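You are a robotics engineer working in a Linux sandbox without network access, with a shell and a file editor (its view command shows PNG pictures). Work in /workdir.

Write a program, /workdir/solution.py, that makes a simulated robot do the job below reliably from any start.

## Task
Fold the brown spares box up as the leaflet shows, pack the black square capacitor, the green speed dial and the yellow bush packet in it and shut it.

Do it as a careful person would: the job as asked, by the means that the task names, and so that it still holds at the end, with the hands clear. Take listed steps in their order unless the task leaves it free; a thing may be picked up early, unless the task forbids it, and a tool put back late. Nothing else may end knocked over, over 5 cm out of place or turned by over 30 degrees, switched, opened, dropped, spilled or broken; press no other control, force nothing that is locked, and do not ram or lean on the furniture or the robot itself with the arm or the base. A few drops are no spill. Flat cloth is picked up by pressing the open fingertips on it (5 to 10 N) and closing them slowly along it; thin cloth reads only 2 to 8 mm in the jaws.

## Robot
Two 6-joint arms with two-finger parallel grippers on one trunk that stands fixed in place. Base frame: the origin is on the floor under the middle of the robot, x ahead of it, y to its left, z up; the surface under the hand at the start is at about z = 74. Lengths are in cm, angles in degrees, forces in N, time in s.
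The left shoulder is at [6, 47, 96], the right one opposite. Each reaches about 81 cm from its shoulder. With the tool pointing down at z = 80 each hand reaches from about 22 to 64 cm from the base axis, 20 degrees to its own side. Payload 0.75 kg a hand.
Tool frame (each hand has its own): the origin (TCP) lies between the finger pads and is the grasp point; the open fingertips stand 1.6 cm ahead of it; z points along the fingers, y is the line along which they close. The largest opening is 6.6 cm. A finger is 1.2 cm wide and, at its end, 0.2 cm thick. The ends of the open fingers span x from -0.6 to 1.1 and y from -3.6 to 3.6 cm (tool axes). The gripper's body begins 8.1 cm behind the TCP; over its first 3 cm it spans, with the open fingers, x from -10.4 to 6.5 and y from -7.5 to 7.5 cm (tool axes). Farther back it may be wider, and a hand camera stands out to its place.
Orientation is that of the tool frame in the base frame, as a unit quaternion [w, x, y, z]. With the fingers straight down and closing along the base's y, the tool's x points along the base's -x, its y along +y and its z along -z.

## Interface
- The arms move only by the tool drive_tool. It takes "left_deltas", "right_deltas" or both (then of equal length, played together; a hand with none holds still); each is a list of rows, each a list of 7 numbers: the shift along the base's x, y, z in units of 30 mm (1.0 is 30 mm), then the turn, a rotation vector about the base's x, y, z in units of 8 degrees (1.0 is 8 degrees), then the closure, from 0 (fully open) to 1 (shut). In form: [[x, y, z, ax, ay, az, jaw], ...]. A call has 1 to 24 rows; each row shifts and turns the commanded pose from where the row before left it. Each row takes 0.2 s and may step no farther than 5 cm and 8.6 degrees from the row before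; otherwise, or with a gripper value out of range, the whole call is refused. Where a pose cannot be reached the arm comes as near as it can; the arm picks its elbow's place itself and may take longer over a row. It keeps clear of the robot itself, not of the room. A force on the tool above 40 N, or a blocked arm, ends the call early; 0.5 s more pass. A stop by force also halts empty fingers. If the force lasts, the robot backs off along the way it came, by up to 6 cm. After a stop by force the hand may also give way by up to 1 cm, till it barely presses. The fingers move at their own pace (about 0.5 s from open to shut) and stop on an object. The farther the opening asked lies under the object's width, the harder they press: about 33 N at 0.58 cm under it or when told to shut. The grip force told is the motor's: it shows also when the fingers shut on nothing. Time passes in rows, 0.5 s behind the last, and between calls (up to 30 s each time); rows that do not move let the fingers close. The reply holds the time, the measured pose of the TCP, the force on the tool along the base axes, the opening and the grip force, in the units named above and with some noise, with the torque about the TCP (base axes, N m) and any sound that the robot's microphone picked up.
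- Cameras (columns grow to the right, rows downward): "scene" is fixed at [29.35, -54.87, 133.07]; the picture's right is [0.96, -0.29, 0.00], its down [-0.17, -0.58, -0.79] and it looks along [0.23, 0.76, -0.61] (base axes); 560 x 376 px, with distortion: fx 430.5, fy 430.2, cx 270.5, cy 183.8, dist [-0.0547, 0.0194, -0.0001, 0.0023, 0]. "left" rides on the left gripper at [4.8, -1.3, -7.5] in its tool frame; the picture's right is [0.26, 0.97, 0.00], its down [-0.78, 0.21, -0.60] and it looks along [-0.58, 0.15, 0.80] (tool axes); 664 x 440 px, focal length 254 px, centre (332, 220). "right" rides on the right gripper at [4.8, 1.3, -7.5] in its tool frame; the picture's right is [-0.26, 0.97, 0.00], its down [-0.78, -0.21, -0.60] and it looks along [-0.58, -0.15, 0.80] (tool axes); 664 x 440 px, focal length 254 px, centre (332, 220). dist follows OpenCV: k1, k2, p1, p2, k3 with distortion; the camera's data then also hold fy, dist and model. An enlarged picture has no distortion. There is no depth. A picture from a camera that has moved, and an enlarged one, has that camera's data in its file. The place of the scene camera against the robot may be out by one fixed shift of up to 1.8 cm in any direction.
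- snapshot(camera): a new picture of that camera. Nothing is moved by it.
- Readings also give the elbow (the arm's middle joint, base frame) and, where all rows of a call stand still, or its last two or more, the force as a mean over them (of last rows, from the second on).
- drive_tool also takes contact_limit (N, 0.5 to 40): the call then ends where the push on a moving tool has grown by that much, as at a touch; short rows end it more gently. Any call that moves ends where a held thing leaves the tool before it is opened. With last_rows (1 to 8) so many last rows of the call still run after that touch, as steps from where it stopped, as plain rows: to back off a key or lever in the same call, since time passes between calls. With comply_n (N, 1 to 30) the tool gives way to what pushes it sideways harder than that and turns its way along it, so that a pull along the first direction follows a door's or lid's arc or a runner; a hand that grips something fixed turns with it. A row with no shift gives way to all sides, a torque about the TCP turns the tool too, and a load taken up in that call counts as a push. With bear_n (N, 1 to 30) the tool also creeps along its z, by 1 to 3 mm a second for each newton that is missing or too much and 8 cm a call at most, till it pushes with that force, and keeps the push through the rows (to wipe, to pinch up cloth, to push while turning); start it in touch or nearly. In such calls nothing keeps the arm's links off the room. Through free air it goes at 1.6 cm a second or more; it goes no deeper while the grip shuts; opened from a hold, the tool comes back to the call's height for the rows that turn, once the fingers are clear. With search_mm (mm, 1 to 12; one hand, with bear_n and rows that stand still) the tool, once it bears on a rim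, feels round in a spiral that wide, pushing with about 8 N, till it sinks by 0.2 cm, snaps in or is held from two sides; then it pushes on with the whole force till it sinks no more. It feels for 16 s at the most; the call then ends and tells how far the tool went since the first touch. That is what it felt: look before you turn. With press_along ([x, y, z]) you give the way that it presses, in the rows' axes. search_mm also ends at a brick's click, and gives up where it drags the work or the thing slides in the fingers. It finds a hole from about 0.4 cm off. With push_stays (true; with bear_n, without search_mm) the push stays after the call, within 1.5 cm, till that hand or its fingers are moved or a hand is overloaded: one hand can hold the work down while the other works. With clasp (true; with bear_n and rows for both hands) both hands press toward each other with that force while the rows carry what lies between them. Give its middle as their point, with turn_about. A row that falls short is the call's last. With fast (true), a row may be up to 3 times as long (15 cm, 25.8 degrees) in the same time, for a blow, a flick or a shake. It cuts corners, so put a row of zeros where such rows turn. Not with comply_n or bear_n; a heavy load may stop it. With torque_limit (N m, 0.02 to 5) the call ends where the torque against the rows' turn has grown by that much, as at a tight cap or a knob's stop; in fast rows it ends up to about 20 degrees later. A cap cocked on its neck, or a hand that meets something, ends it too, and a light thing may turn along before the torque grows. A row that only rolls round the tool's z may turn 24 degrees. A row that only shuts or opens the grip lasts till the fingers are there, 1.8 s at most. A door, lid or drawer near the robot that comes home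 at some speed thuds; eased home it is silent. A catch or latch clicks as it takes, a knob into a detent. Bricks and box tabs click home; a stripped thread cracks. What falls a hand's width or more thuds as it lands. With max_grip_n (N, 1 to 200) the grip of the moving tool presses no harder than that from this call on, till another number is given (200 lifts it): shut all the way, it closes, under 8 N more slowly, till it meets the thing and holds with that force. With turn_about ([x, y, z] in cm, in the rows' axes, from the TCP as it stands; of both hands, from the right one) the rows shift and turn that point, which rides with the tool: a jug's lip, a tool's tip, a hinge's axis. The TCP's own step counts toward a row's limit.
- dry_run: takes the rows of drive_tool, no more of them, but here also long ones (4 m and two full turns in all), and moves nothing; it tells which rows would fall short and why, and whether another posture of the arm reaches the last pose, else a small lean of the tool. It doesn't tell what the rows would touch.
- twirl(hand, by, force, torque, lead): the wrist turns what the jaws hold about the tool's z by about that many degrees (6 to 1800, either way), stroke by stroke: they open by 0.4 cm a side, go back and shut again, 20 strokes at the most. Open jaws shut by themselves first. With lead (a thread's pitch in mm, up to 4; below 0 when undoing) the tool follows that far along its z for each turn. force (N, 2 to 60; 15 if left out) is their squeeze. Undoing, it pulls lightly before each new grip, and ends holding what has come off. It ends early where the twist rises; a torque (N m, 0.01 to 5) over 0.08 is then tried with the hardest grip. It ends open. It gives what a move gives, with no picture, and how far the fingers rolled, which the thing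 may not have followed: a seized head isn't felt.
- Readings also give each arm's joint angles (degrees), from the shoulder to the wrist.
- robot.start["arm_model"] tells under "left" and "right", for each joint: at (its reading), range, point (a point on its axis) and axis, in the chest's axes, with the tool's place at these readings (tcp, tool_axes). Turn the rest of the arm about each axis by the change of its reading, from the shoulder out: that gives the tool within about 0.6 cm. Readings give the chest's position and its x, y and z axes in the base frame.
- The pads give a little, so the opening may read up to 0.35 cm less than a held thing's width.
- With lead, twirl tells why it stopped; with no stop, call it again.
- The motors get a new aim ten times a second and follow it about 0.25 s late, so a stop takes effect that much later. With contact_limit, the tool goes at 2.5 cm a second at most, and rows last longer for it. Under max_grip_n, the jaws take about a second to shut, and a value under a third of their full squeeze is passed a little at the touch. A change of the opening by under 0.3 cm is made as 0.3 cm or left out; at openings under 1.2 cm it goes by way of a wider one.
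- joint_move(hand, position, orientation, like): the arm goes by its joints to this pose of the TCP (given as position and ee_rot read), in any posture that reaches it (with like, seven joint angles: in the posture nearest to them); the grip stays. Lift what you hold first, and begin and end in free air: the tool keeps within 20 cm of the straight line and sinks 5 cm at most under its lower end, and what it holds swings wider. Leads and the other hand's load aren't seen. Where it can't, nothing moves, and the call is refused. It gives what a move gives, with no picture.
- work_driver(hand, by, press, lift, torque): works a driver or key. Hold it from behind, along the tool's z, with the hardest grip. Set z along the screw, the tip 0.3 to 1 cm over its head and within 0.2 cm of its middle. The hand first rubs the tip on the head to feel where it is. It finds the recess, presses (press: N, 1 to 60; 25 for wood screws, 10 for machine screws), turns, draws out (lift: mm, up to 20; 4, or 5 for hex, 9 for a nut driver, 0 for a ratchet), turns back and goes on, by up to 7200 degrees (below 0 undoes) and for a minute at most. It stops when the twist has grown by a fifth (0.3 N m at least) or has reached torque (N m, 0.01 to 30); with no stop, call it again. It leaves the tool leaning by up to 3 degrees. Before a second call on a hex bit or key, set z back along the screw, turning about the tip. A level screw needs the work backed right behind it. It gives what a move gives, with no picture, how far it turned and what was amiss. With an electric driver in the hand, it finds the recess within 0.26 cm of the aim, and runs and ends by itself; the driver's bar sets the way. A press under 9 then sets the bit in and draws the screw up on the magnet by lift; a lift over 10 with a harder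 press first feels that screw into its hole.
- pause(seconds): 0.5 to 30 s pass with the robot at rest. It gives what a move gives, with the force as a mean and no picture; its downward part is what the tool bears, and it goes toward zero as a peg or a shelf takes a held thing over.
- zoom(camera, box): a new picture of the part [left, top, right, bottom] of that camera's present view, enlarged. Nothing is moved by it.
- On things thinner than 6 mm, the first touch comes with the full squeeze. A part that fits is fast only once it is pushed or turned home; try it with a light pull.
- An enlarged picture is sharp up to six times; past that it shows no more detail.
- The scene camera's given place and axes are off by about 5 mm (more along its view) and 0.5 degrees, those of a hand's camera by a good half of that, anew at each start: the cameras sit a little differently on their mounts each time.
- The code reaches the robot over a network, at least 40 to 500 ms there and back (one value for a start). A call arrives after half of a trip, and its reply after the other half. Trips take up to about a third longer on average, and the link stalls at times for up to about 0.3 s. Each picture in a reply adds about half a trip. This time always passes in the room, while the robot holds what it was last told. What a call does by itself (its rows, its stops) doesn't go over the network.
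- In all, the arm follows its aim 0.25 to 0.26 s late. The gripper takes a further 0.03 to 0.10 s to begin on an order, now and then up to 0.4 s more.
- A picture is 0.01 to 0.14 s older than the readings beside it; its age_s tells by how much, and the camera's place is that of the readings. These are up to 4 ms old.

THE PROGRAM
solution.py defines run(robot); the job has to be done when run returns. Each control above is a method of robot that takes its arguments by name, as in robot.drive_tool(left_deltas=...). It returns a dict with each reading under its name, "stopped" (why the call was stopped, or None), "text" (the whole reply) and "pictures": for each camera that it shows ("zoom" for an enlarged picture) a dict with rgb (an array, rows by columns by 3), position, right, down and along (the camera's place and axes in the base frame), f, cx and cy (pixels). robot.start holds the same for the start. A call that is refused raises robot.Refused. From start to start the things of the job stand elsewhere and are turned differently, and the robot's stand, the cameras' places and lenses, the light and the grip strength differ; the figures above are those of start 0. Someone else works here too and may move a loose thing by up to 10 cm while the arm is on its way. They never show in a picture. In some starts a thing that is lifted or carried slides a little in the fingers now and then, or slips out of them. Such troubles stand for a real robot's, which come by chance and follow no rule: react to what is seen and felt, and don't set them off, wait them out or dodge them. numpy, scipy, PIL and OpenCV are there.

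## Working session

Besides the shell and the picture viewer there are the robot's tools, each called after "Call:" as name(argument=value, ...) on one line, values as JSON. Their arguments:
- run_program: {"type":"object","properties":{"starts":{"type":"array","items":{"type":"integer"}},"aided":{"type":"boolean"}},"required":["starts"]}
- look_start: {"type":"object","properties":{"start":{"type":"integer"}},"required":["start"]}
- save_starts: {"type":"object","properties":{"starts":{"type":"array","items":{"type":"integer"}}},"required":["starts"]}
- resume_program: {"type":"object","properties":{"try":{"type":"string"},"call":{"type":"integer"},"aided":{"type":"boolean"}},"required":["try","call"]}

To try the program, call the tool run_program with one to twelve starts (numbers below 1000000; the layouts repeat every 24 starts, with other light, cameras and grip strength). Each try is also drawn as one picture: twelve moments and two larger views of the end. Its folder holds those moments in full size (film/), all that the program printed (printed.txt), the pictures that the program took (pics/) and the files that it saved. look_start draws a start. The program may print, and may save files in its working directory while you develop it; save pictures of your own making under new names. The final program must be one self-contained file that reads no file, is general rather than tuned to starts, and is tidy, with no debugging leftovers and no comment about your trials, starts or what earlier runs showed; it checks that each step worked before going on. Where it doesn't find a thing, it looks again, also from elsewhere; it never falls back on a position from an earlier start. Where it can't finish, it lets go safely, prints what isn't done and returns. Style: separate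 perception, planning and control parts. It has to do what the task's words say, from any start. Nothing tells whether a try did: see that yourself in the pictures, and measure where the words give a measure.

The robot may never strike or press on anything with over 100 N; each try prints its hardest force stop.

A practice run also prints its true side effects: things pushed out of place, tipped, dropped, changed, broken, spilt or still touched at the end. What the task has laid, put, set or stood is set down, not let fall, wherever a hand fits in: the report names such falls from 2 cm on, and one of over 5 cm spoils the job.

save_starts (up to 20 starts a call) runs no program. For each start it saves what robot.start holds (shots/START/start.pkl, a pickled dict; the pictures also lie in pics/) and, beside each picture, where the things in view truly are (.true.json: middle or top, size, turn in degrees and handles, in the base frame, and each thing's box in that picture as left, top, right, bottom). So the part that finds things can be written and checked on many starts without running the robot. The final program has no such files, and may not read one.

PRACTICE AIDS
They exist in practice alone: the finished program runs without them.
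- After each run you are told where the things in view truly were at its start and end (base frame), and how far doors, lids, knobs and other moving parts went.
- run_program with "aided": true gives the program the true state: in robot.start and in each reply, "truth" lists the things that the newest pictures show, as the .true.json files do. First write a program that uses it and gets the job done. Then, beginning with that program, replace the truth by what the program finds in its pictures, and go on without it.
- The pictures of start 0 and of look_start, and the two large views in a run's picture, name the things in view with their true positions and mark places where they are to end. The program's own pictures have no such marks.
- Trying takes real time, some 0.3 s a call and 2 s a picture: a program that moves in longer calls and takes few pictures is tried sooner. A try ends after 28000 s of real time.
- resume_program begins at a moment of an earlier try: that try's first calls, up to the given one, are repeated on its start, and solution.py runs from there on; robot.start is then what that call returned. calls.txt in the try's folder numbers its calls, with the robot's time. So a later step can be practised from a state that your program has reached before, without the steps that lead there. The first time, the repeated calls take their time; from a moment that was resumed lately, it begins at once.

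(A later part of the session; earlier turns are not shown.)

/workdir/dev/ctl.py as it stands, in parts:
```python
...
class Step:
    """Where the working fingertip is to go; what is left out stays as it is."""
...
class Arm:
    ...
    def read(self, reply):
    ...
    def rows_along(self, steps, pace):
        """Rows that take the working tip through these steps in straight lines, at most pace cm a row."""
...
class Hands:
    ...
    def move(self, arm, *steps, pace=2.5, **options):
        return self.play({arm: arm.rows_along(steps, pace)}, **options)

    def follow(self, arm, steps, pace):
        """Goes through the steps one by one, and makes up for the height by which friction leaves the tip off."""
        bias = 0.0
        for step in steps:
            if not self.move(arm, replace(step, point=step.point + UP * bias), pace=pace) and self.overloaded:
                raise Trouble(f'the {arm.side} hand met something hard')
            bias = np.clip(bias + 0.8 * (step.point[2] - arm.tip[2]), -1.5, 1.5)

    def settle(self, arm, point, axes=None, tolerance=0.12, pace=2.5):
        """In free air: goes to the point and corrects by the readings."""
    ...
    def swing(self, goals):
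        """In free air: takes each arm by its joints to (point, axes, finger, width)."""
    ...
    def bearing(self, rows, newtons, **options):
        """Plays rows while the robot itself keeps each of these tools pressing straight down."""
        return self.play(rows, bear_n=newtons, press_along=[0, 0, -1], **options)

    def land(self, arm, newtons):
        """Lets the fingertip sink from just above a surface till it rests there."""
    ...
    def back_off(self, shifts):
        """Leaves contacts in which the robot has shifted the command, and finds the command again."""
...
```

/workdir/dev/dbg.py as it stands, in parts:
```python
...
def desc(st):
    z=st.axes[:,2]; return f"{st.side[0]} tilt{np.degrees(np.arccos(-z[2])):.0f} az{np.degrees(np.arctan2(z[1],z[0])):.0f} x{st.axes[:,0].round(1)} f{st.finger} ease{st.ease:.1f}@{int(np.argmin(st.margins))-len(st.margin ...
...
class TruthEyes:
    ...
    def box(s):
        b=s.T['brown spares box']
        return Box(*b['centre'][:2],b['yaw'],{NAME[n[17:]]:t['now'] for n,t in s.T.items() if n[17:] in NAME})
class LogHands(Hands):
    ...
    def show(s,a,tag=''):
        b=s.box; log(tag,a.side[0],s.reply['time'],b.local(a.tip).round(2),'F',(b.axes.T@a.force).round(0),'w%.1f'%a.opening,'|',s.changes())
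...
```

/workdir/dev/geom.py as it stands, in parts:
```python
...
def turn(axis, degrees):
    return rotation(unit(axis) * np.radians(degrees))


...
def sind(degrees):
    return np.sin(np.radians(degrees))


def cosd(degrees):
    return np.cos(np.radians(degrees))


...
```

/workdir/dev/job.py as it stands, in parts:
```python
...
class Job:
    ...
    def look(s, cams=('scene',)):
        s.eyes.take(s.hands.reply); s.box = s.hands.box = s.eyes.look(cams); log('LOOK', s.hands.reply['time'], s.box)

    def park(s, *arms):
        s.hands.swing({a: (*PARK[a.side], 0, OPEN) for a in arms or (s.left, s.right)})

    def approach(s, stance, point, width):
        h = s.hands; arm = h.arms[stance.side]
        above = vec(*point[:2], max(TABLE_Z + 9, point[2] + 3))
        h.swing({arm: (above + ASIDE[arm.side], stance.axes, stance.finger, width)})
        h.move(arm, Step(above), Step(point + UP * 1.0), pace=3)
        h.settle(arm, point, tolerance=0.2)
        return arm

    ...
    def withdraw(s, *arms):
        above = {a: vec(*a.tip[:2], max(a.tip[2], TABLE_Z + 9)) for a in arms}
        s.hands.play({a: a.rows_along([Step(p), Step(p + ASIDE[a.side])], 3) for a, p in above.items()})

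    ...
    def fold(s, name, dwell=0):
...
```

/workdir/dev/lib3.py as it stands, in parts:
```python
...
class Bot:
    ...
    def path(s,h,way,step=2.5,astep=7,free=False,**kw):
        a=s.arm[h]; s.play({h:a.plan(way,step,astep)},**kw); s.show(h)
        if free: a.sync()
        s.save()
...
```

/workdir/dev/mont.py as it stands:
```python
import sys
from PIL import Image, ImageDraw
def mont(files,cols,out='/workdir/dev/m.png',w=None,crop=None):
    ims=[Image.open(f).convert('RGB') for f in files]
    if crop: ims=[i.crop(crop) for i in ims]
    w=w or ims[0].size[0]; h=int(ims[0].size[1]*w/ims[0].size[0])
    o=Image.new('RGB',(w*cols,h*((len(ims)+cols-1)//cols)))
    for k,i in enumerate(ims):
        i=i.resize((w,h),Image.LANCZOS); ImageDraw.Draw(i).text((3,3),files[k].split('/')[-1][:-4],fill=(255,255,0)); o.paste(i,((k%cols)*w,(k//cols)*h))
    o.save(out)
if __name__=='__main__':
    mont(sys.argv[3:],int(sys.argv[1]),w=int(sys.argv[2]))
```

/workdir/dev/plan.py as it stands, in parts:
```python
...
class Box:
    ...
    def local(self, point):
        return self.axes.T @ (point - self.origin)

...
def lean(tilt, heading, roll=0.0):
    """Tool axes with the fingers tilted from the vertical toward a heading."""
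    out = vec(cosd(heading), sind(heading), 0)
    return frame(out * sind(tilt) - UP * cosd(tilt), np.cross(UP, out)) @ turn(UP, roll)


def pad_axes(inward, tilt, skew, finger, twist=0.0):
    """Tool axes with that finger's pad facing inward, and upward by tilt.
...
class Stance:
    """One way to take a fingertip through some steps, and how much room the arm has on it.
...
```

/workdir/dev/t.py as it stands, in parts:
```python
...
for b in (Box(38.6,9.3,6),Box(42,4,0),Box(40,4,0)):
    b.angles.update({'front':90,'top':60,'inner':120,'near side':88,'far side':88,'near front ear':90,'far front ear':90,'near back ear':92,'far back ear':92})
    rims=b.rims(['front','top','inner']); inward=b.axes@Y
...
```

```bash
cd /workdir
cat > solution.py <<'E'
import sys; sys.path.insert(0,'/workdir/dev')
from job import *
def run(robot):
    j=s=Job(robot,'056_start20'); h=j.hands; l,r=j.left,j.right; box=j.box
    l.width=r.width=0; inward=box.axes@Y
    h.show(l,'start')
    h.move(r,Step(width=0.0,rows=4),max_grip_n=4)
    for y in (-8.3,-8.0,-7.7,-7.4):
        h.back_off({l:UP*1.5})
        h.settle(l,box.at(5.7,y,7.1),tolerance=0.1)
        h.land(l,3); h.show(l,f'landed{y}')
        for N in (12,20,26):
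            h.bearing({l:l.rows_along([Step(push=-UP*N*0.6+inward*N*0.15,rows=8)],1)},N); h.show(l,'N%d'%N)
        if 'click' in h.reply['text']: break
    robot.snapshot(camera='left');robot.snapshot(camera='right')
E
dev/C 056_start20 983.5
```

```text
550 983.5 s drive_tool
```

Call:
resume_program(try="056_start20", call=550, aided=true)

```text
start 20: the program ran to its end; ended at 1047 s after 39 calls; force stops 0; side effects: parcel front is still touched; parcel inner is still touched; parcel roll is still touched; picture: runs/059_start20/film.png
truly, at the start (base frame, cm): brown spares box middle [32.2, 10.9, 74.1], turned -4.0 degrees; black square capacitor middle [59.7, 26.1, 74.9], turned -129.0 degrees; brown spares box inside top [32.2, 11.0, 74.3], turned -4.0 degrees; green speed dial middle [59.6, 6.0, 74.9], turned 142.0 degrees; yellow bush packet middle [53.8, 14.3, 74.9], turned 174.0 degrees; brown spares box inner wall middle [31.0, -5.8, 74.1], turned to -0.0 degrees (shut 90.0, open 0.0); brown spares box wall top middle [31.2, -2.9, 74.1], turned to -0.0 degrees (shut 90.0, open 0.0); brown spares box front wall middle [31.4, 0.1, 74.1], turned to -0.0 degrees (shut 90.0, open 0.0); brown spares box right front ear middle [42.2, -0.7, 74.1], turned to -0.0 degrees (shut 90.0, open 0.0); brown spares box left front ear middle [20.7, 1.0, 74.1], turned to -0.0 degrees (shut 90.0, open 0.0); brown spares box right side middle [43.0, 10.1, 74.1], turned to -0.0 degrees (shut 90.0, open 0.0); brown spares box right lid wing middle [43.6, 31.5, 74.1], turned to 0.0 degrees (shut 90.0, open 0.0); brown spares box lid middle [33.8, 31.9, 74.1], turned to 0.0 degrees (shut 90.0, open 0.0); small folded blue t-shirt middle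 [40.0, -32.0, 77.1], turned -89.0 degrees; brown spares box right back ear middle [43.8, 20.8, 74.1], turned to 0.0 degrees (shut 90.0, open 0.0); brown spares box back wall middle [33.0, 21.7, 74.1], turned to -0.0 degrees (shut 90.0, open 0.0)
truly, at the end (base frame, cm): brown spares box middle [37.2, 8.7, 74.4], turned 10.0 degrees; black square capacitor middle [59.7, 26.1, 74.9], turned -129.0 degrees; brown spares box inside top [37.1, 8.8, 74.6], turned 10.0 degrees; green speed dial middle [59.6, 6.0, 74.9], turned 142.0 degrees; yellow bush packet middle [54.3, 14.3, 74.9], turned 178.0 degrees; brown spares box front wall middle [38.6, 0.5, 76.8], turned to 89.6 degrees (shut 90.0, open 0.0); brown spares box inner wall middle [38.4, 1.2, 76.9], turned to 98.8 degrees (shut 90.0, open 0.0); brown spares box wall top middle [38.5, 0.8, 79.5], turned to 81.6 degrees (shut 90.0, open 0.0); brown spares box right side middle [45.3, 10.0, 77.1], turned to 88.9 degrees (shut 90.0, open 0.0); brown spares box left side middle [29.1, 7.2, 77.1], turned to 88.9 degrees (shut 90.0, open 0.0); brown spares box right back ear middle [41.1, 16.9, 77.4], turned to 95.8 degrees (shut 90.0, open 0.0); brown spares box left back ear middle [30.7, 15.3, 77.4], turned to 91.9 degrees (shut 90.0, open 0.0); brown spares box back wall middle [35.3, 19.3, 74.7], turned to -2.2 degrees (shut 90.0, open 0.0); brown spares box lid middle [33.6, 29.5, 74.5], turned to -1.2 degrees (shut 90.0, open 0.0); brown spares box right lid wing middle [43.2, 31.4, 74.4], turned to 0.1 degrees (shut 90.0, open 0.0); brown spares box left lid wing middle [23.9, 28.2, 74.4], turned to 0.1 degrees (shut 90.0, open 0.0)
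truly, parts that move: brown spares box inner wall turns from 90 (shut) to 0 (open) degrees: -0 at the start, -0 to 123.4 on the way, 98.8 at the end; brown spares box wall top turns from 90 (shut) to 0 (open) degrees: -0 at the start, -0 to 81.6 on the way, 81.6 at the end; brown spares box front wall turns from 90 (shut) to 0 (open) degrees: -0 at the start, -0 to 91 on the way, 89.6 at the end; brown spares box right front ear turns from 90 (shut) to 0 (open) degrees: -0 at the start, -0 to 92.9 on the way, 89.6 at the end; brown spares box left front ear turns from 90 (shut) to 0 (open) degrees: -0 at the start, -0 to 93.3 on the way, 89.6 at the end; brown spares box right side turns from 90 (shut) to 0 (open) degrees: -0 at the start, -0 to 88.9 on the way, 88.9 at the end; brown spares box right lid wing turns from 90 (shut) to 0 (open) degrees: 0 at the start, 0 to 0.1 on the way, 0.1 at the end; brown spares box lid turns from 90 (shut) to 0 (open) degrees: 0 at the start, -1.2 to 0.1 on the way, -1.2 at the end
```

```bash
cd /workdir; dev/L
```

```text
## runs/059_start20
LOOK 983.5 box(38.6,9.0,5) front=90 top=61 inner=119 ns=88 nfe=90 nbe=92 fs=88 ffe=90 fbe=96
start l 983.5 [ 5.83 -8.59  6.09] F [-3.  0.  3.] w0.0 | FW=90 IW=119 WT=61 RFE=90 LFE=90 RS=88 LS=88 RBE=96 LBE=92 box[38.6,9.0] y5.0
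landed-8.3 l 995.2 [ 5.91 -8.73  6.08] F [-2.  2.  5.] w0.0 | IW=118 BW=-1 box[38.5,8.9,74.3] y6.0 t1
N12 l 997.6 [ 6.09 -9.05  5.95] F [-2. -1. 16.] w0.0 | IW=116 WT=64 box[38.6,8.8] y6.0
N20 l 1000.0 [ 6.09 -9.1   5.92] F [-1. -1. 24.] w0.0 | IW=112 WT=68 box[38.6,8.8,74.3] y5.0 t1
N26 l 1002.4 [ 6.1  -9.12  5.91] F [-5.  0. 32.] w0.0 | box[38.6,8.7] y5.0 t1
landed-8.0 l 1007.5 [ 6.06 -8.34  7.31] F [-2.  3.  2.] w0.0 | IW=110 WT=70 box[38.5,8.7] y5.0
N12 l 1009.8 [ 6.33 -9.08  5.98] F [-3.  1. 16.] w0.0 | box[38.5,8.7] y6.0
N20 l 1012.1 [ 6.33 -9.11  5.96] F [-4. -0. 25.] w0.0 | box[38.5,8.7] y5.0
N26 l 1014.5 [ 6.35 -9.12  5.96] F [-7.  3. 30.] w0.0 | box[38.6,8.7] y5.0
landed-7.7 l 1021.4 [ 5.85 -7.78  6.74] F [-1.  2.  2.] w0.0 | IW=109 WT=71 box[36.9,9.2] y9.0
N12 l 1023.9 [ 6.18 -8.35  6.1 ] F [-2.  1. 17.] w0.0 | IW=106 WT=74 BW=-2 box[37.1,9.1,74.6] y8.0 t3
N20 l 1026.3 [ 6.17 -8.34  5.99] F [-5.  3. 25.] w0.0 | IW=104 WT=76 RS=89 LS=89 LID=-1 box[37.1,9.0,74.3] y9.0 t1
N26 l 1028.6 [ 6.19 -8.37  5.98] F [-6.  2. 31.] w0.0 | 
TXT 1030.5 ['heard: click, click']
landed-7.4 l 1039.0 [ 6.01 -7.96  6.18] F [-2.  1.  5.] w0.0 | IW=99 WT=81 box[36.9,8.8] y10.0
N12 l 1041.4 [ 6.27 -8.74  6.1 ] F [-0. -1. 15.] w0.0 | BW=-3 box[37.1,8.7,74.7] y10.0 t4
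N20 l 1043.7 [ 6.27 -8.6   6.05] F [-2. -0. 25.] w0.0 | WT=82 box[37.1,8.7,74.5] y10.0 t3
N26 l 1046.0 [ 6.27 -8.59  6.05] F [-6.  2. 31.] w0.0 | BW=-2 box[37.2,8.7,74.4] y10.0 t2
```

```bash
cd /workdir
grep -l "WT=" runs/*/log.txt | tr '\n' ' '; echo; grep -h "WT=" runs/04[1-5]*/log.txt | cut -c1-260 | head -20; tail -3 runs/059_start20/calls.txt; cat runs/059_start20/printed.txt | tail -5
```

```text
runs/036_start0/log.txt runs/036_start15/log.txt runs/036_start20/log.txt runs/042_start20/log.txt runs/043_start20/log.txt runs/045_start20/log.txt runs/046_start20/log.txt runs/047_start20/log.txt runs/048_start20/log.txt runs/050_start20/log.txt runs/051_start20/log.txt runs/052_start20/log.txt runs/053_start20/log.txt runs/055_start20/log.txt runs/056_start20/log.txt runs/057_start20/log.txt runs/058_start20/log.txt runs/059_start20/log.txt 
top r 648.4 [  2.14 -17.25   4.02] F [ -5. -14.   9.] w6.6 | box[38.3, 8.5, 74.1] y6.0 t0 IW=37 WT=12 LBE=96 RBE=96 LS=72 RS=66 LFE=79 RFE=-2
top r 647.0 [  0.61 -16.46   4.76] F [ -1. -11.  10.] w6.6 | IW=57 WT=7 box[37.6,8.4] y3.0
roll r 685.0 [ -2.98 -17.41   3.11] F [-3. -6.  2.] w0.0 | IW=48 WT=6 box[37.8,8.2] y3.0
roll r 687.0 [ -2.93 -15.21   5.1 ] F [-3. -5.  2.] w0.0 | IW=60 WT=12 FW=8
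roll r 688.9 [ -2.94 -12.96   6.27] F [-5. -7.  2.] w2.0 | IW=73 WT=13 FW=20 box[37.8,8.3] y3.0
roll r 693.4 [-2.84 -6.12  6.78] F [-4. -7.  2.] w6.6 | WT=11 FW=69 LFE=100 RFE=101
roll r 695.0 [-2.84 -4.42  6.02] F [-3. -5.  7.] w6.6 | WT=10 IW=88 FW=85 LFE=125 LS=78 RFE=126 RS=78
roll r 699.1 [-2.89 -4.78  5.42] F [ 2.  3. 23.] w3.9 | IW=97 WT=3 LS=83 RFE=140 RS=88
squeeze r 721.4 [-2.85 -6.26  5.32] F [ -8. -11.  31.] w3.2 | IW=106 WT=-3 LFE=104 RFE=136 LS=84 RS=92
top r 753.2 [  1.82 -17.17   4.19] F [ -3. -12.   9.] w6.6 | IW=40 WT=11 box[38.0,9.3] y6.0
(-18.9,1.3)[IW=21 box[38.4,9.1] y6.0] (-18.4,1.7)[IW=26 box[39.0,9.6] y9.0] (-16.0,3.5)[IW=53 WT=10 box[39.1,9.7] y10.0] (-14.4,3.9)[IW=60 FW=9] (-13.3,4.0)[IW=76 WT=13 FW=13] (-11.4,4.8)[IW=103 WT=12 FW=12] (-9.2,5.2)[IW=55]
587 1046.0 s drive_tool
588 1046.2 s snapshot
589 1046.6 s snapshot
```

```bash
cd /workdir; python3 dev/mont.py 2 700 runs/003_start0/pics/00[1-6]_zoom.png
```

```text
(no output)
```

View /workdir/dev/m.png

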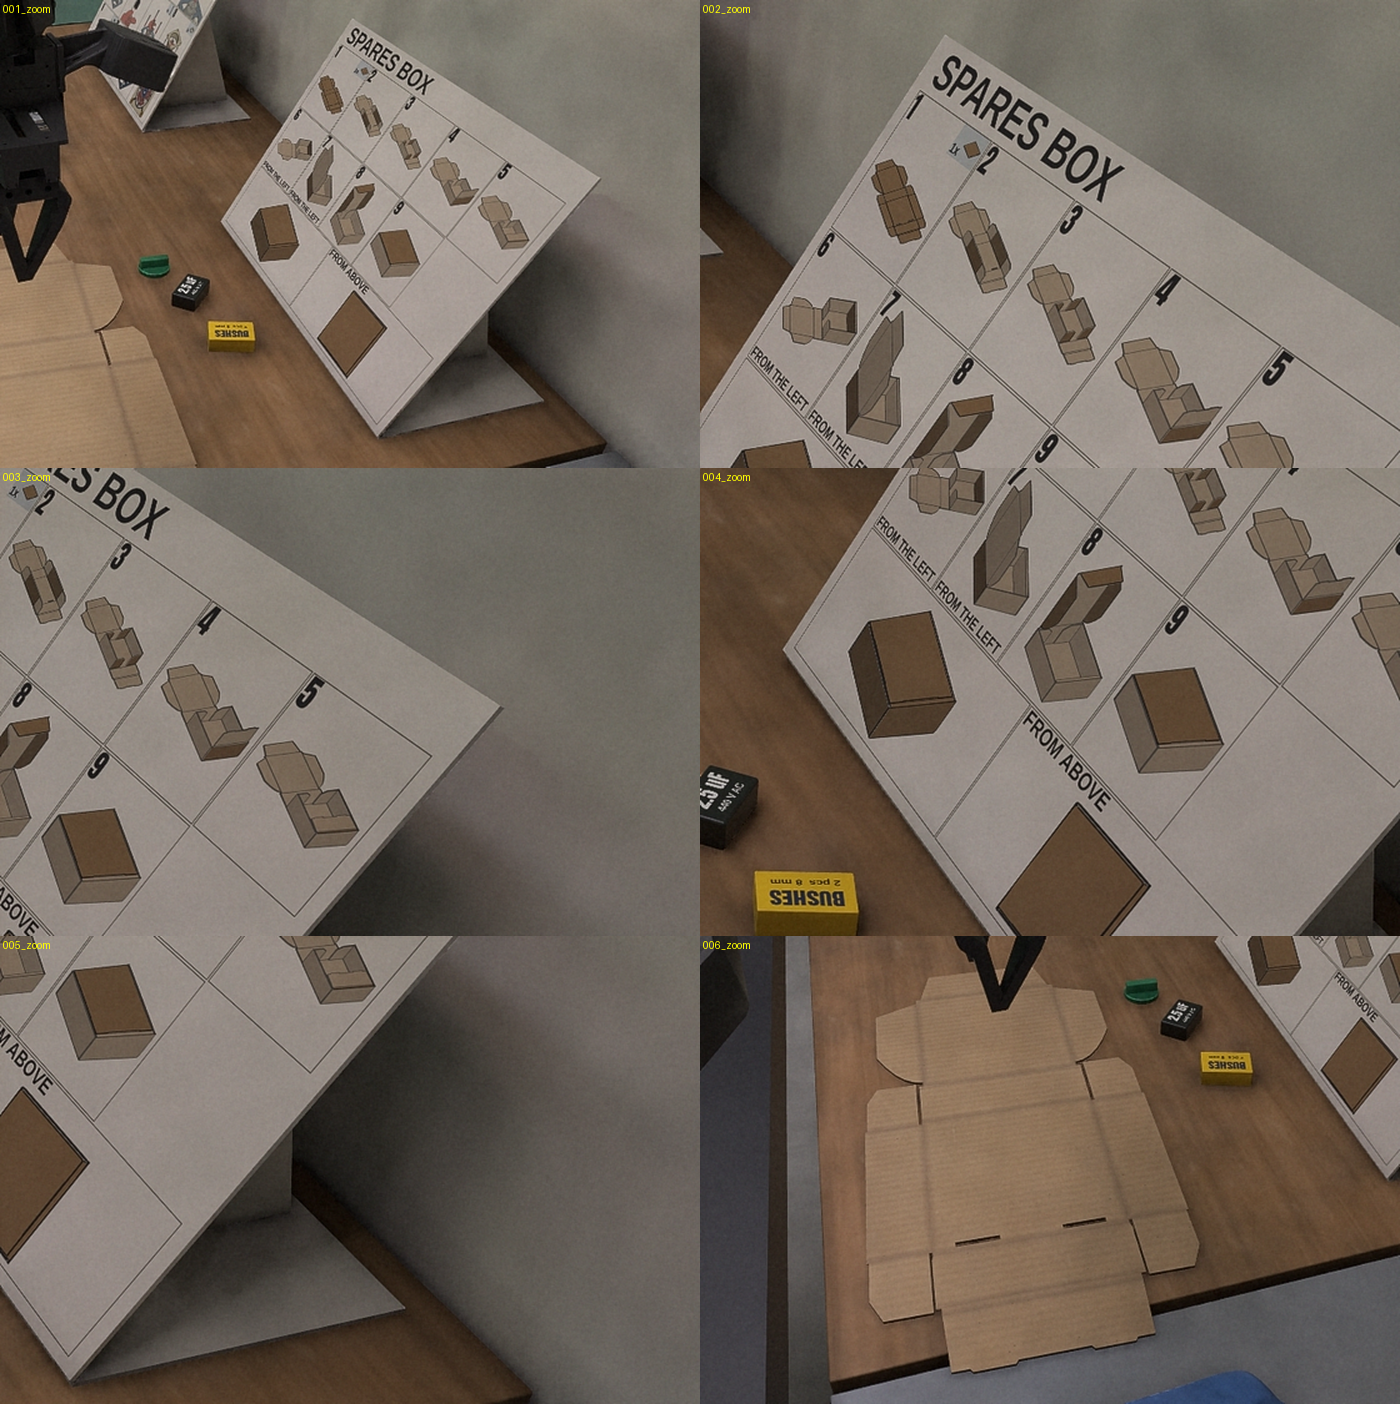

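```bash
cd /workdir; cat > solution.py <<'E'
import sys; sys.path.insert(0,'/workdir/dev')
from job import *
def run(robot):
    j=s=Job(robot,'059_start20'); h=j.hands; l,r=j.left,j.right; box=j.box
    l.width=r.width=0; inward=box.axes@Y
    h.back_off({l:UP*4}); h.move(l,Step(l.tip+vec(0,12,4)))
    s.park(l)
    h.move(r,Step(width=2.0,rows=5),max_grip_n=200); h.show(r,'open')
    h.back_off({r:UP*1.5})
    h.move(r,Step(width=0,rows=8)); h.show(r,'shut'); s.look(); box=s.box
    goal=Box(41,-5,0,box.angles)
    h.move(r,Step(goal.at(*box.local(r.tip)),goal.axes@box.axes.T@r.axes),pace=0.8); h.show(r,'carried')
    h.move(r,Step(width=2.5,rows=5)); h.back_off({r:UP*7}); s.withdraw(r); s.park(); s.look(('scene','left','right'))
    for name in ('far wing','flap','near wing'):
        s.fold(name,dwell=10)
E

```

```text
(no output)
```

Call:
resume_program(try="059_start20", call=589, aided=true)

```text
start 20: the program ran to its end; ended at 1348 s after 169 calls; force stops 0; side effects: none; picture: runs/060_start20/film.png
truly, at the start (base frame, cm): brown spares box middle [32.2, 10.9, 74.1], turned -4.0 degrees; black square capacitor middle [59.7, 26.1, 74.9], turned -129.0 degrees; brown spares box inside top [32.2, 11.0, 74.3], turned -4.0 degrees; green speed dial middle [59.6, 6.0, 74.9], turned 142.0 degrees; yellow bush packet middle [53.8, 14.3, 74.9], turned 174.0 degrees; brown spares box inner wall middle [31.0, -5.8, 74.1], turned to -0.0 degrees (shut 90.0, open 0.0); brown spares box wall top middle [31.2, -2.9, 74.1], turned to -0.0 degrees (shut 90.0, open 0.0); brown spares box front wall middle [31.4, 0.1, 74.1], turned to -0.0 degrees (shut 90.0, open 0.0); brown spares box right front ear middle [42.2, -0.7, 74.1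], turned to -0.0 degrees (shut 90.0, open 0.0); brown spares box left front ear middle [20.7, 1.0, 74.1], turned to -0.0 degrees (shut 90.0, open 0.0); brown spares box right side middle [43.0, 10.1, 74.1], turned to -0.0 degrees (shut 90.0, open 0.0); brown spares box right lid wing middle [43.6, 31.5, 74.1], turned to 0.0 degrees (shut 90.0, open 0.0); brown spares box lid middle [33.8, 31.9, 74.1], turned to 0.0 degrees (shut 90.0, open 0.0); small folded blue t-shirt middle [40.0, -32.0, 77.1], turned -89.0 degrees; brown spares box right back ear middle [43.8, 20.8, 74.1], turned to 0.0 degrees (shut 90.0, open 0.0); brown spares box back wall middle [33.0, 21.7, 74.1], turned to -0.0 degrees (shut 90.0, open 0.0)
truly, at the end (base frame, cm): brown spares box middle [42.7, -3.2, 74.2], turned 5.0 degrees; black square capacitor middle [59.7, 26.1, 74.9], turned -129.0 degrees; brown spares box inside top [42.7, -3.0, 74.3], turned 5.0 degrees; green speed dial middle [59.6, 6.0, 74.9], turned 142.0 degrees; yellow bush packet middle [56.1, 12.8, 74.9], turned -157.0 degrees; brown spares box wall top middle [43.5, -11.0, 79.5], turned to 78.7 degrees (shut 90.0, open 0.0); brown spares box lid flap middle [40.1, 24.9, 76.3], turned to 103.3 degrees (shut 90.0, open 0.0); brown spares box left front ear middle [38.2, -11.5, 76.9], turned to 89.6 degrees (shut 90.0, open 0.0); brown spares box inner wall middle [43.4, -10.6, 77.0], turned to 100.4 degrees (shut 90.0, open 0.0); brown spares box front wall middle [43.5, -11.4, 76.8], turned to 89.6 degrees (shut 90.0, open 0.0); brown spares box left lid wing middle [33.5, 17.5, 76.1], turned to 103.2 degrees (shut 90.0, open 0.0); brown spares box left side middle [34.6, -4.0, 76.8], turned to 88.9 degrees (shut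 90.0, open 0.0); brown spares box lid middle [40.7, 17.8, 74.1], turned to 0.0 degrees (shut 90.0, open 0.0); brown spares box right lid wing middle [47.9, 18.8, 76.1], turned to 103.2 degrees (shut 90.0, open 0.0); small folded blue t-shirt middle [40.0, -32.0, 77.1], turned -89.0 degrees; brown spares box left back ear middle [36.7, 4.0, 76.9], turned to 91.4 degrees (shut 90.0, open 0.0)
truly, parts that move: brown spares box inner wall turns from 90 (shut) to 0 (open) degrees: -0 at the start, -0 to 118.8 on the way, 100.4 at the end; brown spares box wall top turns from 90 (shut) to 0 (open) degrees: -0 at the start, -0 to 81.6 on the way, 78.7 at the end; brown spares box front wall turns from 90 (shut) to 0 (open) degrees: -0 at the start, -0 to 90.5 on the way, 89.6 at the end; brown spares box right front ear turns from 90 (shut) to 0 (open) degrees: -0 at the start, -0 to -0 on the way, -0 at the end; brown spares box left front ear turns from 90 (shut) to 0 (open) degrees: -0 at the start, -0 to 89.6 on the way, 89.6 at the end; brown spares box right side turns from 90 (shut) to 0 (open) degrees: -0 at the start, -0 to 88.9 on the way, 88.7 at the end; brown spares box right lid wing turns from 90 (shut) to 0 (open) degrees: 0 at the start, 0 to 172 on the way, 103.2 at the end; brown spares box lid turns from 90 (shut) to 0 (open) degrees: 0 at the start, -1.2 to 0.1 on the way, 0 at the end
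```

```bash
cd /workdir; dev/L
```

```text
## runs/060_start20
LOOK 1046.6 box(37.2,8.7,10) front=90 top=82 inner=99 back=-2 lid=-1 ns=89 nfe=90 nbe=92 fs=89 ffe=90 fbe=96
open r 1056.8 [ 2.92 -8.16  0.6 ] F [1. 1. 2.] w2.0 | FW=90 IW=99 WT=80 RS=89 LS=89 RBE=96 LBE=92 box[37.8,8.6] y7.0
shut r 1070.1 [ 2.86 -8.92  0.96] F [2. 2. 0.] w0.9 | IW=100 box[37.8,7.9,74.3] y6.0
LOOK 1070.1 box(37.8,7.9,6) front=90 top=80 inner=100 ns=89 nfe=90 nbe=92 fs=89 ffe=90 fbe=96
carried r 1074.7 [  3.99 -21.36   1.5 ] F [ 4.  3. -4.] w0.9 | BW=-1 box[41.1,-5.1,74.8] y0.0
LOOK 1085.6 box(41.0,-5.2,0) front=90 top=79 inner=100 ns=89 nfe=90 nbe=92 fs=89 ffe=90 fbe=96
far wing 1.3 l tilt27 az-115 x[-0.3  0.9 -0.3] f1 ease1.5@-2 r tilt30 az43 x[-0.7  0.7 -0. ] f0 ease1.4@-2
hold r 1100.9 [-5.38 16.36  0.26] F [-7. -1. 22.] w0.0 | WT=79 box[41.1,-5.1] y0.0
LOOK 1100.9 box(41.1,-5.1,0) front=90 top=79 inner=100 ns=89 nfe=90 nbe=92 fs=89 ffe=90 fbe=96
edge1 l 1114.2 [12.61 20.12  0.46] F [12. -4.  1.] w6.6 | box[41.1,-5.0] y0.0
load2 l 1118.9 [12.6  20.22  0.47] F [15.  2.  8.] w6.6 | box[41.2,-5.0] y0.0
0/0.1/19 0/0.2/17 6/0.0/19 13/0.0/17 23/0.1/15 20/3.6/4
top l 1128.1 [ 8.06 18.13  1.97] F [ 6. -3. -2.] w6.6 | RW=8 box[41.7,-4.6] y2.0
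LOOK 1130.0 box(41.7,-4.6,2) front=90 top=79 inner=100 ns=89 nfe=90 nbe=92 fs=89 ffe=90 fbe=96 fw=8
edge4 l 1149.8 [12.19 20.47  0.48] F [15. -5.  1.] w6.6 | RW=7 box[41.9,-4.6] y3.0
load0 l 1149.8 [12.19 20.47  0.48] F [15. -5.  1.] w6.6 | 
2/0.3/16 10/0.2/16 18/0.2/15 26/0.3/14 29/1.3/10
top l 1157.5 [ 9.41 21.41  2.61] F [11.  1.  0.] w6.6 | RW=57 box[42.7,-3.9] y7.0
LOOK 1159.2 box(42.7,-3.9,7) front=90 top=79 inner=100 ns=89 nfe=90 nbe=92 fs=89 ffe=90 fbe=96 fw=26
arc l 1169.9 [ 4.55 24.19  1.12] F [ 1.  3. 14.] w6.5 | RW=172 box[42.8,-3.9] y7.0
box[42.8, -3.9, 74.2] y7.0 t0 RW=172 LBE=92 RBE=96 LS=89 RS=89 IW=100 WT=79
LOOK 1194.2 box(42.9,-4.0,7) front=90 top=79 inner=100 ns=89 nfe=90 nbe=92 fs=89 ffe=90 fbe=96 fw=103
flap 1.05 l tilt28 az-110 x[-1.   0.2  0.1] f1 ease1.0@-1 r tilt37 az42 x[-0.6 -0.5 -0.6] f0 ease1.2@-1
hold r 1207.8 [-2.65 17.1   0.61] F [ -2. -10.  21.] w0.0 | RW=103 LFE=90 box[42.9,-3.5] y7.0
LOOK 1207.8 box(42.9,-3.5,7) front=90 top=79 inner=100 ns=89 nfe=90 nbe=92 fs=89 ffe=90 fbe=96 fw=103
edge2 l 1224.3 [-0.7  33.39  0.2 ] F [-7.  9. 10.] w6.6 | box[42.9,-3.3] y7.0
load1 l 1225.8 [-0.69 33.35  0.22] F [-4. 13.  2.] w6.6 | 
6/0.0/11 13/0.1/12 23/0.1/14 35/0.1/15 55/0.2/15
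top l 1233.4 [-0.25 31.37  3.88] F [-5. 13.  9.] w6.6 | FL=54 box[42.7,-3.5] y6.0
LOOK 1235.1 box(42.7,-3.5,6) front=90 top=79 inner=100 flap=26 ns=89 nfe=90 nbe=92 fs=89 ffe=90 fbe=96 fw=103
arc l 1245.6 [ 3.04 25.84  0.8 ] F [-5.  6. 15.] w6.5 | FL=172
box[42.7, -3.5, 74.2] y6.0 t0 FL=172 RW=103 LBE=92 RBE=96 LS=89 RS=89 IW=100 WT=79
LOOK 1268.7 box(42.7,-3.3,6) front=90 top=79 inner=100 flap=103 ns=89 nfe=90 nbe=92 fs=89 ffe=90 fbe=96 fw=103
near wing 0.37 l tilt26 az-63 x[-0.2 -0.9  0.3] f1 ease0.4@-16 r tilt45 az58 x[-0.9 -0.1 -0.5] f0 ease0.4@-1
hold r 1282.7 [ 2.43 16.89  0.53] F [ 2. -5. 26.] w0.0 | FL=103 box[42.7,-3.2] y6.0
LOOK 1282.7 box(42.7,-3.2,6) front=90 top=79 inner=100 flap=103 ns=89 nfe=90 nbe=92 fs=89 ffe=90 fbe=96 fw=103
edge2 l 1300.4 [-12.03  19.75   0.25] F [-8.  7. 10.] w6.6 | 
load1 l 1301.9 [-11.98  19.75   0.24] F [-13.   5.   5.] w6.6 | 
3/-0.0/10 8/0.0/13 14/0.1/14 24/0.1/15 37/0.1/18 85/1.0/11
top l 1311.0 [-8.54 19.68  4.64] F [-7.  5.  9.] w6.6 | LW=77 box[42.7,-3.2] y5.0
LOOK 1312.7 box(42.7,-3.2,5) front=90 top=79 inner=100 flap=103 ns=89 nfe=90 nbe=92 nw=40 fs=89 ffe=90 fbe=96 fw=103
arc l 1321.8 [-4.9  22.9   0.84] F [-9.  8. 21.] w6.6 | LW=172
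box[42.7, -3.2, 74.2] y5.0 t0 LW=172 FL=103 RW=103 RBE=96 LBE=92 RS=89 LS=89 IW=100 WT=79
LOOK 1347.0 box(42.7,-3.2,5) front=90 top=79 inner=100 flap=103 ns=89 nfe=90 nbe=91 nw=103 fs=89 ffe=90 fbe=96 fw=103
```

```bash
cd /workdir
cat >> dev/job.py <<'E'

    def clamp(s, x=0):
        h, box = s.hands, s.box; inward = box.axes @ Y
        stance = max((Stance('right', 0, [Step(box.at(x, -7.8, 1.0), pad_axes(inward, 0, skew, finger), 4.0)], box.rims(['front', 'top', 'inner', 'near front ear', 'far front ear']))
                      for skew, finger in product((0, 12, -12, 24, -24), (1, -1))), key=lambda st: min(st.ease, 1.2))
        log('clamp', desc(stance))
        arm = s.approach(stance, stance.steps[0].point, 4.0)
        h.move(arm, Step(width=0.0, rows=8), Step(push=-UP * 3, rows=3)); h.show(arm, 'clamped')
        return arm

    def close(s):
        h, box = s.hands, s.box; inward = box.axes @ Y
        held = s.clamp(); s.look(); box = s.box
        polar = lambda y, z, r, a: box.at(0, y + r * cosd(a), z + r * sind(a))
        rims = box.rims(['flap'])
        grip = lambda a: polar(HALF, 0.15, 20.6, a) + UP * 2.5 - inward * (0.3 + 2.5 * sind(0.4 * a))
        stance = max((Stance('left', 0, [Step(grip(a), pad_axes(inward, 5 + a * 0.3, skew, finger), 4.0) for a in range(0, 41, 8)], rims)
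                      for skew, finger in product((0, 12, -12), (1, -1))), key=lambda st: min(st.ease, 1.2))
        log('lift', desc(stance))
        arm = s.approach(stance, stance.steps[0].point, 4.0)
        h.move(arm, Step(width=0.0, rows=8), Step(rows=3)); h.show(arm, 'pinched')
        h.verbose = True
        h.follow(arm, [replace(st, width=0.0) for st in stance.steps[1:]], 0.8); h.verbose = False
        s.robot.pause(seconds=6)
        h.move(arm, *[replace(st, width=0.0) for st in stance.steps[-2:2:-1]], Step(width=4.0, rows=5), pace=0.8); h.show(arm, 'open')
        h.back_off({arm: UP * 5}); s.look(('scene', 'left')); box = s.box
        path = [(polar(HALF, 0.15, 23.5, 9), 55)] + [(polar(HALF, 0.15, 17, a), 55) for a in range(12, 91, 13)] + \
               [(polar(HALF, 5.47, 11.7, a) + (inward * sind(a) - UP * cosd(a)) * 0.5, np.interp(a, (90, 180), (55, 35))) for a in range(100, 181, 10)]
        stance = max((Stance('left', 0, [Step(p, lean(tilt, box.yaw - 90 + aside, roll), 0.0) for p, tilt in path], box.rims(PANELS))
                      for aside, roll in product((0, 15, 30), (0, 180))), key=lambda st: min(st.ease, 1.2))
        log('sweep', desc(stance))
        steps = stance.steps
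        h.move(arm, Step(arm.tip + inward * 8 + UP * 2))
        h.swing({arm: (steps[0].point + UP * 9 + inward * 3, stance.axes, 0, 0.0)})
        h.settle(arm, steps[0].point, tolerance=0.3)
        h.verbose = True
        h.follow(arm, steps[1:10], 1.0)
        h.move(held, Step(width=4.0, push=ZERO, rows=5)); h.back_off({held: UP * 5.5}); h.move(held, Step(held.tip - inward * 10 + UP))
        h.follow(arm, steps[10:], 0.7)
        h.land(arm, 5); h.land(arm, 12)
        h.verbose = False
        s.robot.snapshot(camera='right')
E
cat > solution.py <<'E'
import sys; sys.path.insert(0,'/workdir/dev')
from job import *
def run(robot):
    j=s=Job(robot,'060_start20'); h=j.hands; l,r=j.left,j.right; box=j.box
    s.close()
E
tail -1 runs/060_start20/calls.txt
```

```text
758 1348.0 s snapshot
```

Call:
resume_program(try="060_start20", call=758, aided=true)

```text
start 20: the program ran to its end; ended at 1441 s after 52 calls; force stops 0; side effects: parcel is still touched; picture: runs/061_start20/film.png
truly, at the start (base frame, cm): brown spares box middle [32.2, 10.9, 74.1], turned -4.0 degrees; black square capacitor middle [59.7, 26.1, 74.9], turned -129.0 degrees; brown spares box inside top [32.2, 11.0, 74.3], turned -4.0 degrees; green speed dial middle [59.6, 6.0, 74.9], turned 142.0 degrees; yellow bush packet middle [53.8, 14.3, 74.9], turned 174.0 degrees; brown spares box inner wall middle [31.0, -5.8, 74.1], turned to -0.0 degrees (shut 90.0, open 0.0); brown spares box wall top middle [31.2, -2.9, 74.1], turned to -0.0 degrees (shut 90.0, open 0.0); brown spares box front wall middle [31.4, 0.1, 74.1], turned to -0.0 degrees (shut 90.0, open 0.0); brown spares box right front ear middle [42.2, -0.7, 74.1], turned to -0.0 degrees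 (shut 90.0, open 0.0); brown spares box left front ear middle [20.7, 1.0, 74.1], turned to -0.0 degrees (shut 90.0, open 0.0); brown spares box right side middle [43.0, 10.1, 74.1], turned to -0.0 degrees (shut 90.0, open 0.0); brown spares box right lid wing middle [43.6, 31.5, 74.1], turned to 0.0 degrees (shut 90.0, open 0.0); brown spares box lid middle [33.8, 31.9, 74.1], turned to 0.0 degrees (shut 90.0, open 0.0); small folded blue t-shirt middle [40.0, -32.0, 77.1], turned -89.0 degrees; brown spares box right back ear middle [43.8, 20.8, 74.1], turned to 0.0 degrees (shut 90.0, open 0.0); brown spares box back wall middle [33.0, 21.7, 74.1], turned to -0.0 degrees (shut 90.0, open 0.0)
truly, at the end (base frame, cm): brown spares box middle [43.2, -3.5, 74.1], turned 5.0 degrees; black square capacitor middle [59.7, 26.1, 74.9], turned -129.0 degrees; brown spares box inside top [43.2, -3.4, 74.3], turned 5.0 degrees; green speed dial middle [59.6, 6.0, 74.9], turned 142.0 degrees; yellow bush packet middle [56.1, 12.8, 74.9], turned -157.0 degrees; brown spares box inner wall middle [43.9, -11.0, 77.0], turned to 101.6 degrees (shut 90.0, open 0.0); brown spares box front wall middle [43.9, -11.7, 76.8], turned to 89.6 degrees (shut 90.0, open 0.0); brown spares box wall top middle [43.9, -11.4, 79.5], turned to 77.5 degrees (shut 90.0, open 0.0); brown spares box left side middle [35.1, -4.2, 76.8], turned to 88.8 degrees (shut 90.0, open 0.0); brown spares box right side middle [51.4, -2.9, 76.8], turned to 88.7 degrees (shut 90.0, open 0.0); brown spares box right back ear middle [47.9, 4.4, 76.9], turned to 95.5 degrees (shut 90.0, open 0.0); brown spares box left back ear middle [37.3, 3.7, 76.9], turned to 91.4 degrees (shut 90.0, open 0.0); brown spares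 box back wall middle [42.3, 7.2, 74.4], turned to 6.2 degrees (shut 90.0, open 0.0); small folded blue t-shirt middle [40.0, -32.0, 77.1], turned -89.0 degrees; small folded grey t-shirt middle [40.3, -31.6, 75.0], turned -91.0 degrees; brown spares box lid middle [41.5, 17.5, 75.2], turned to -2.3 degrees (shut 90.0, open 0.0)
truly, parts that move: brown spares box inner wall turns from 90 (shut) to 0 (open) degrees: -0 at the start, -0 to 101.7 on the way, 101.6 at the end; brown spares box wall top turns from 90 (shut) to 0 (open) degrees: -0 at the start, -0 to 81.6 on the way, 77.5 at the end; brown spares box front wall turns from 90 (shut) to 0 (open) degrees: -0 at the start, -0 to 90.5 on the way, 89.6 at the end; brown spares box right front ear turns from 90 (shut) to 0 (open) degrees: -0 at the start, -0 to -0 on the way, -0 at the end; brown spares box left front ear turns from 90 (shut) to 0 (open) degrees: -0 at the start, -0 to -0 on the way, -0 at the end; brown spares box right side turns from 90 (shut) to 0 (open) degrees: -0 at the start, -0 to 88.9 on the way, 88.7 at the end; brown spares box right lid wing turns from 90 (shut) to 0 (open) degrees: 0 at the start, 0 to 172 on the way, 103.1 at the end; brown spares box lid turns from 90 (shut) to 0 (open) degrees: 0 at the start, -3.2 to 13.5 on the way, -2.3 at the end
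```

```bash
cd /workdir; dev/L
```

```text
## runs/061_start20
LOOK 1348.0 box(42.7,-3.2,5) front=90 top=79 inner=100 flap=103 ns=89 nfe=90 nbe=91 nw=103 fs=89 ffe=90 fbe=96 fw=103
clamp r tilt0 az180 x[1.  0.1 0. ] f0 ease2.2@-2
clamped r 1361.0 [ 0.01 -7.69  0.98] F [ 0.  0. -0.] w0.8 | FW=90 IW=102 WT=79 LS=89 RS=89 LBE=91 RBE=96 FL=103 box[42.8,-3.0] y5.0
LOOK 1361.0 box(42.8,-3.0,5) front=90 top=79 inner=102 flap=103 ns=89 nfe=90 nbe=91 nw=103 fs=89 ffe=90 fbe=96 fw=103
lift l tilt5 az95 x[1.  0.1 0. ] f0 ease2.5@-25
pinched l 1374.5 [ 0.38 28.4   2.84] F [1. 0. 0.] w0.2 | FL=96 LW=103 RW=103 box[42.9,-3.1] y5.0
 l 1376.0 [-0.11 28.26  5.2 ] F [ 1. -0. -4.] w0.2 | FL=91 LID=3 box[42.8,-3.0] y5.0
 l 1377.6 [ 0.01 27.59  8.29] F [ 0.  0. -3.] w0.2 | FL=84 LID=7 box[42.9,-3.0,74.3] y5.0 t1
 l 1379.1 [ 0.21 26.49 11.01] F [-1.  2. -3.] w0.2 | FL=78 LID=11 box[43.0,-3.1,74.4] y5.0 t2
 l 1380.6 [ 0.23 25.08 13.59] F [-4.  5. -0.] w0.2 | FL=73 LID=13 box[43.0,-3.1,74.5] y5.0 t2
 l 1382.1 [ 0.38 23.3  15.83] F [-4.  6.  1.] w0.2 | FL=67 LID=14 box[43.2,-3.2,74.5] y5.0 t2
open l 1392.5 [ 0.18 26.48 10.67] F [ 3. -2. -1.] w4.0 | FL=84 LID=-2 box[42.9,-3.0] y5.0
LOOK 1394.4 box(42.9,-3.0,5) front=90 top=79 inner=102 lid=-2 flap=84 ns=89 nfe=90 nbe=91 nw=103 fs=89 ffe=90 fbe=96 fw=103
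sweep l tilt55 az-85 x[-0.   0.6 -0.8] f0 ease1.5@-21
 l 1404.3 [ 0.16 24.91  3.64] F [-2.  2.  1.] w0.0 | FL=145 LID=-3 BW=3 box[43.0,-3.1] y5.0
 l 1405.8 [-0.04 23.57  7.18] F [-0.  0. -3.] w0.0 | FL=104 BW=5
 l 1407.4 [-0.05 21.63 10.41] F [ 1.  1. -3.] w0.0 | FL=103
 l 1408.9 [ 0.07 18.83 13.28] F [ 1.  0. -3.] w0.0 | box[42.9,-3.0] y5.0
 l 1410.5 [ 0.05 15.67 15.38] F [ 1.  0. -2.] w0.0 | 
 l 1412.0 [ 0.03 12.01 16.81] F [-2.  3.  1.] w0.0 | 
 l 1413.5 [ 0.08  8.16 17.03] F [-3.  2.  1.] w0.0 | 
 l 1414.6 [ 0.09  6.74 16.98] F [-2.  3.  0.] w0.0 | 
 l 1416.0 [ 0.09  4.74 16.57] F [-3.  3.  1.] w0.0 | 
 r 1417.7 [-0.2  -7.78  1.09] F [ 1.  2. -1.] w4.0 | WT=78 BW=6 box[42.9,-3.0] y5.0
 r 1419.6 [-0.26 -7.69  6.06] F [ 0. -0. -3.] w4.0 | 
 r 1421.3 [ -0.12 -17.74   7.34] F [ 5.  3. -2.] w4.0 | 
 l 1423.1 [ 0.29  2.85 15.17] F [-3.  3.  0.] w0.0 | 
 l 1424.4 [ 0.15  1.09 14.57] F [-2.  4.  1.] w0.0 | 
 l 1425.7 [ 0.13 -0.38 13.35] F [-3.  4.  1.] w0.0 | 
 l 1427.0 [ 0.18 -1.54 11.7 ] F [-4.  5.  0.] w0.0 | 
 l 1428.4 [ 0.06 -2.4   9.88] F [-4.  5.  1.] w0.0 | 
 l 1429.7 [ 0.18 -3.05  8.05] F [-4.  6.  1.] w0.0 | 
 l 1431.0 [ 0.09 -3.23  5.95] F [-5.  5.  2.] w0.0 | 
 l 1432.9 [ 0.04 -3.24  4.16] F [-2.  3.  1.] w0.0 | 
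 l 1434.8 [ 0.03 -3.25  2.33] F [-3.  2.  1.] w0.0 | 
 l 1436.7 [ 0.02 -3.3   0.87] F [-3.  5.  5.] w0.0 | box[43.0,-3.1] y5.0
 l 1438.6 [ 0.1  -3.39  0.83] F [-5.  6.  6.] w0.0 | box[43.0,-3.2] y5.0
 l 1440.5 [ 0.29 -3.81  0.84] F [-2.  5. 12.] w0.0 | LID=-2 box[43.2,-3.5] y5.0
```

```bash
cd /workdir
python3 - <<'E'
import re
s=open('/workdir/dev/job.py').read()
i=s.index('    def close(s):')
s=s[:i]+'''    def close(s, held=None):
        h, box = s.hands, s.box; inward = box.axes @ Y
        held = held or s.clamp(); s.look(); box = s.box
        polar = lambda y, z, r, a: box.at(0, y + r * cosd(a), z + r * sind(a))
        path = [(box.at(0, 31, 3), 48), (box.at(0, 25.5, 3), 48)] + [(polar(HALF, 0.15, 17, a), 48) for a in range(25, 91, 13)] + \\
               [(polar(HALF, 5.47, 11.7, a) + (inward * sind(a) - UP * cosd(a)) * 0.5, np.interp(a, (90, 180), (48, 35))) for a in range(100, 181, 10)]
        stance = max((Stance('left', 0, [Step(p, lean(tilt, box.yaw - 90 + aside, roll), 0.0) for p, tilt in path], box.rims(PANELS))
                      for aside, roll in product((0, 15, 30), (180, 0))), key=lambda st: min(st.ease, 1.2))
        log('sweep', desc(stance))
        steps = stance.steps
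        arm = s.approach(stance, steps[0].point + inward, 0.0)
        h.verbose = True
        (p, R), pivot = held.target, box.at(0, -HALF)
        tilted = turn(box.axes @ X, 16)
        h.move(held, Step(pivot + tilted @ (p - pivot), tilted @ R, rows=8))
        s.look(('scene', 'left'))
        h.follow(arm, steps[1:2], 1.0)
        h.move(held, Step(p, R, rows=8))
        h.follow(arm, steps[2:10], 1.0)
        h.move(held, Step(width=4.0, push=ZERO, rows=5)); h.back_off({held: UP * 5.5}); h.move(held, Step(held.tip - inward * 10 + UP))
        s.look(('scene', 'right'))
        h.follow(arm, steps[10:], 0.7)
        h.land(arm, 5); h.land(arm, 12)
        h.verbose = False
        s.robot.snapshot(camera='right')
'''
open('/workdir/dev/job.py','w').write(s)
E
cat > solution.py <<'E'
import sys; sys.path.insert(0,'/workdir/dev')
from job import *
def run(robot):
    j=s=Job(robot,'060_start20'); h=j.hands; l,r=j.left,j.right; box=j.box
    s.close()
E

```

```text
(no output)
```

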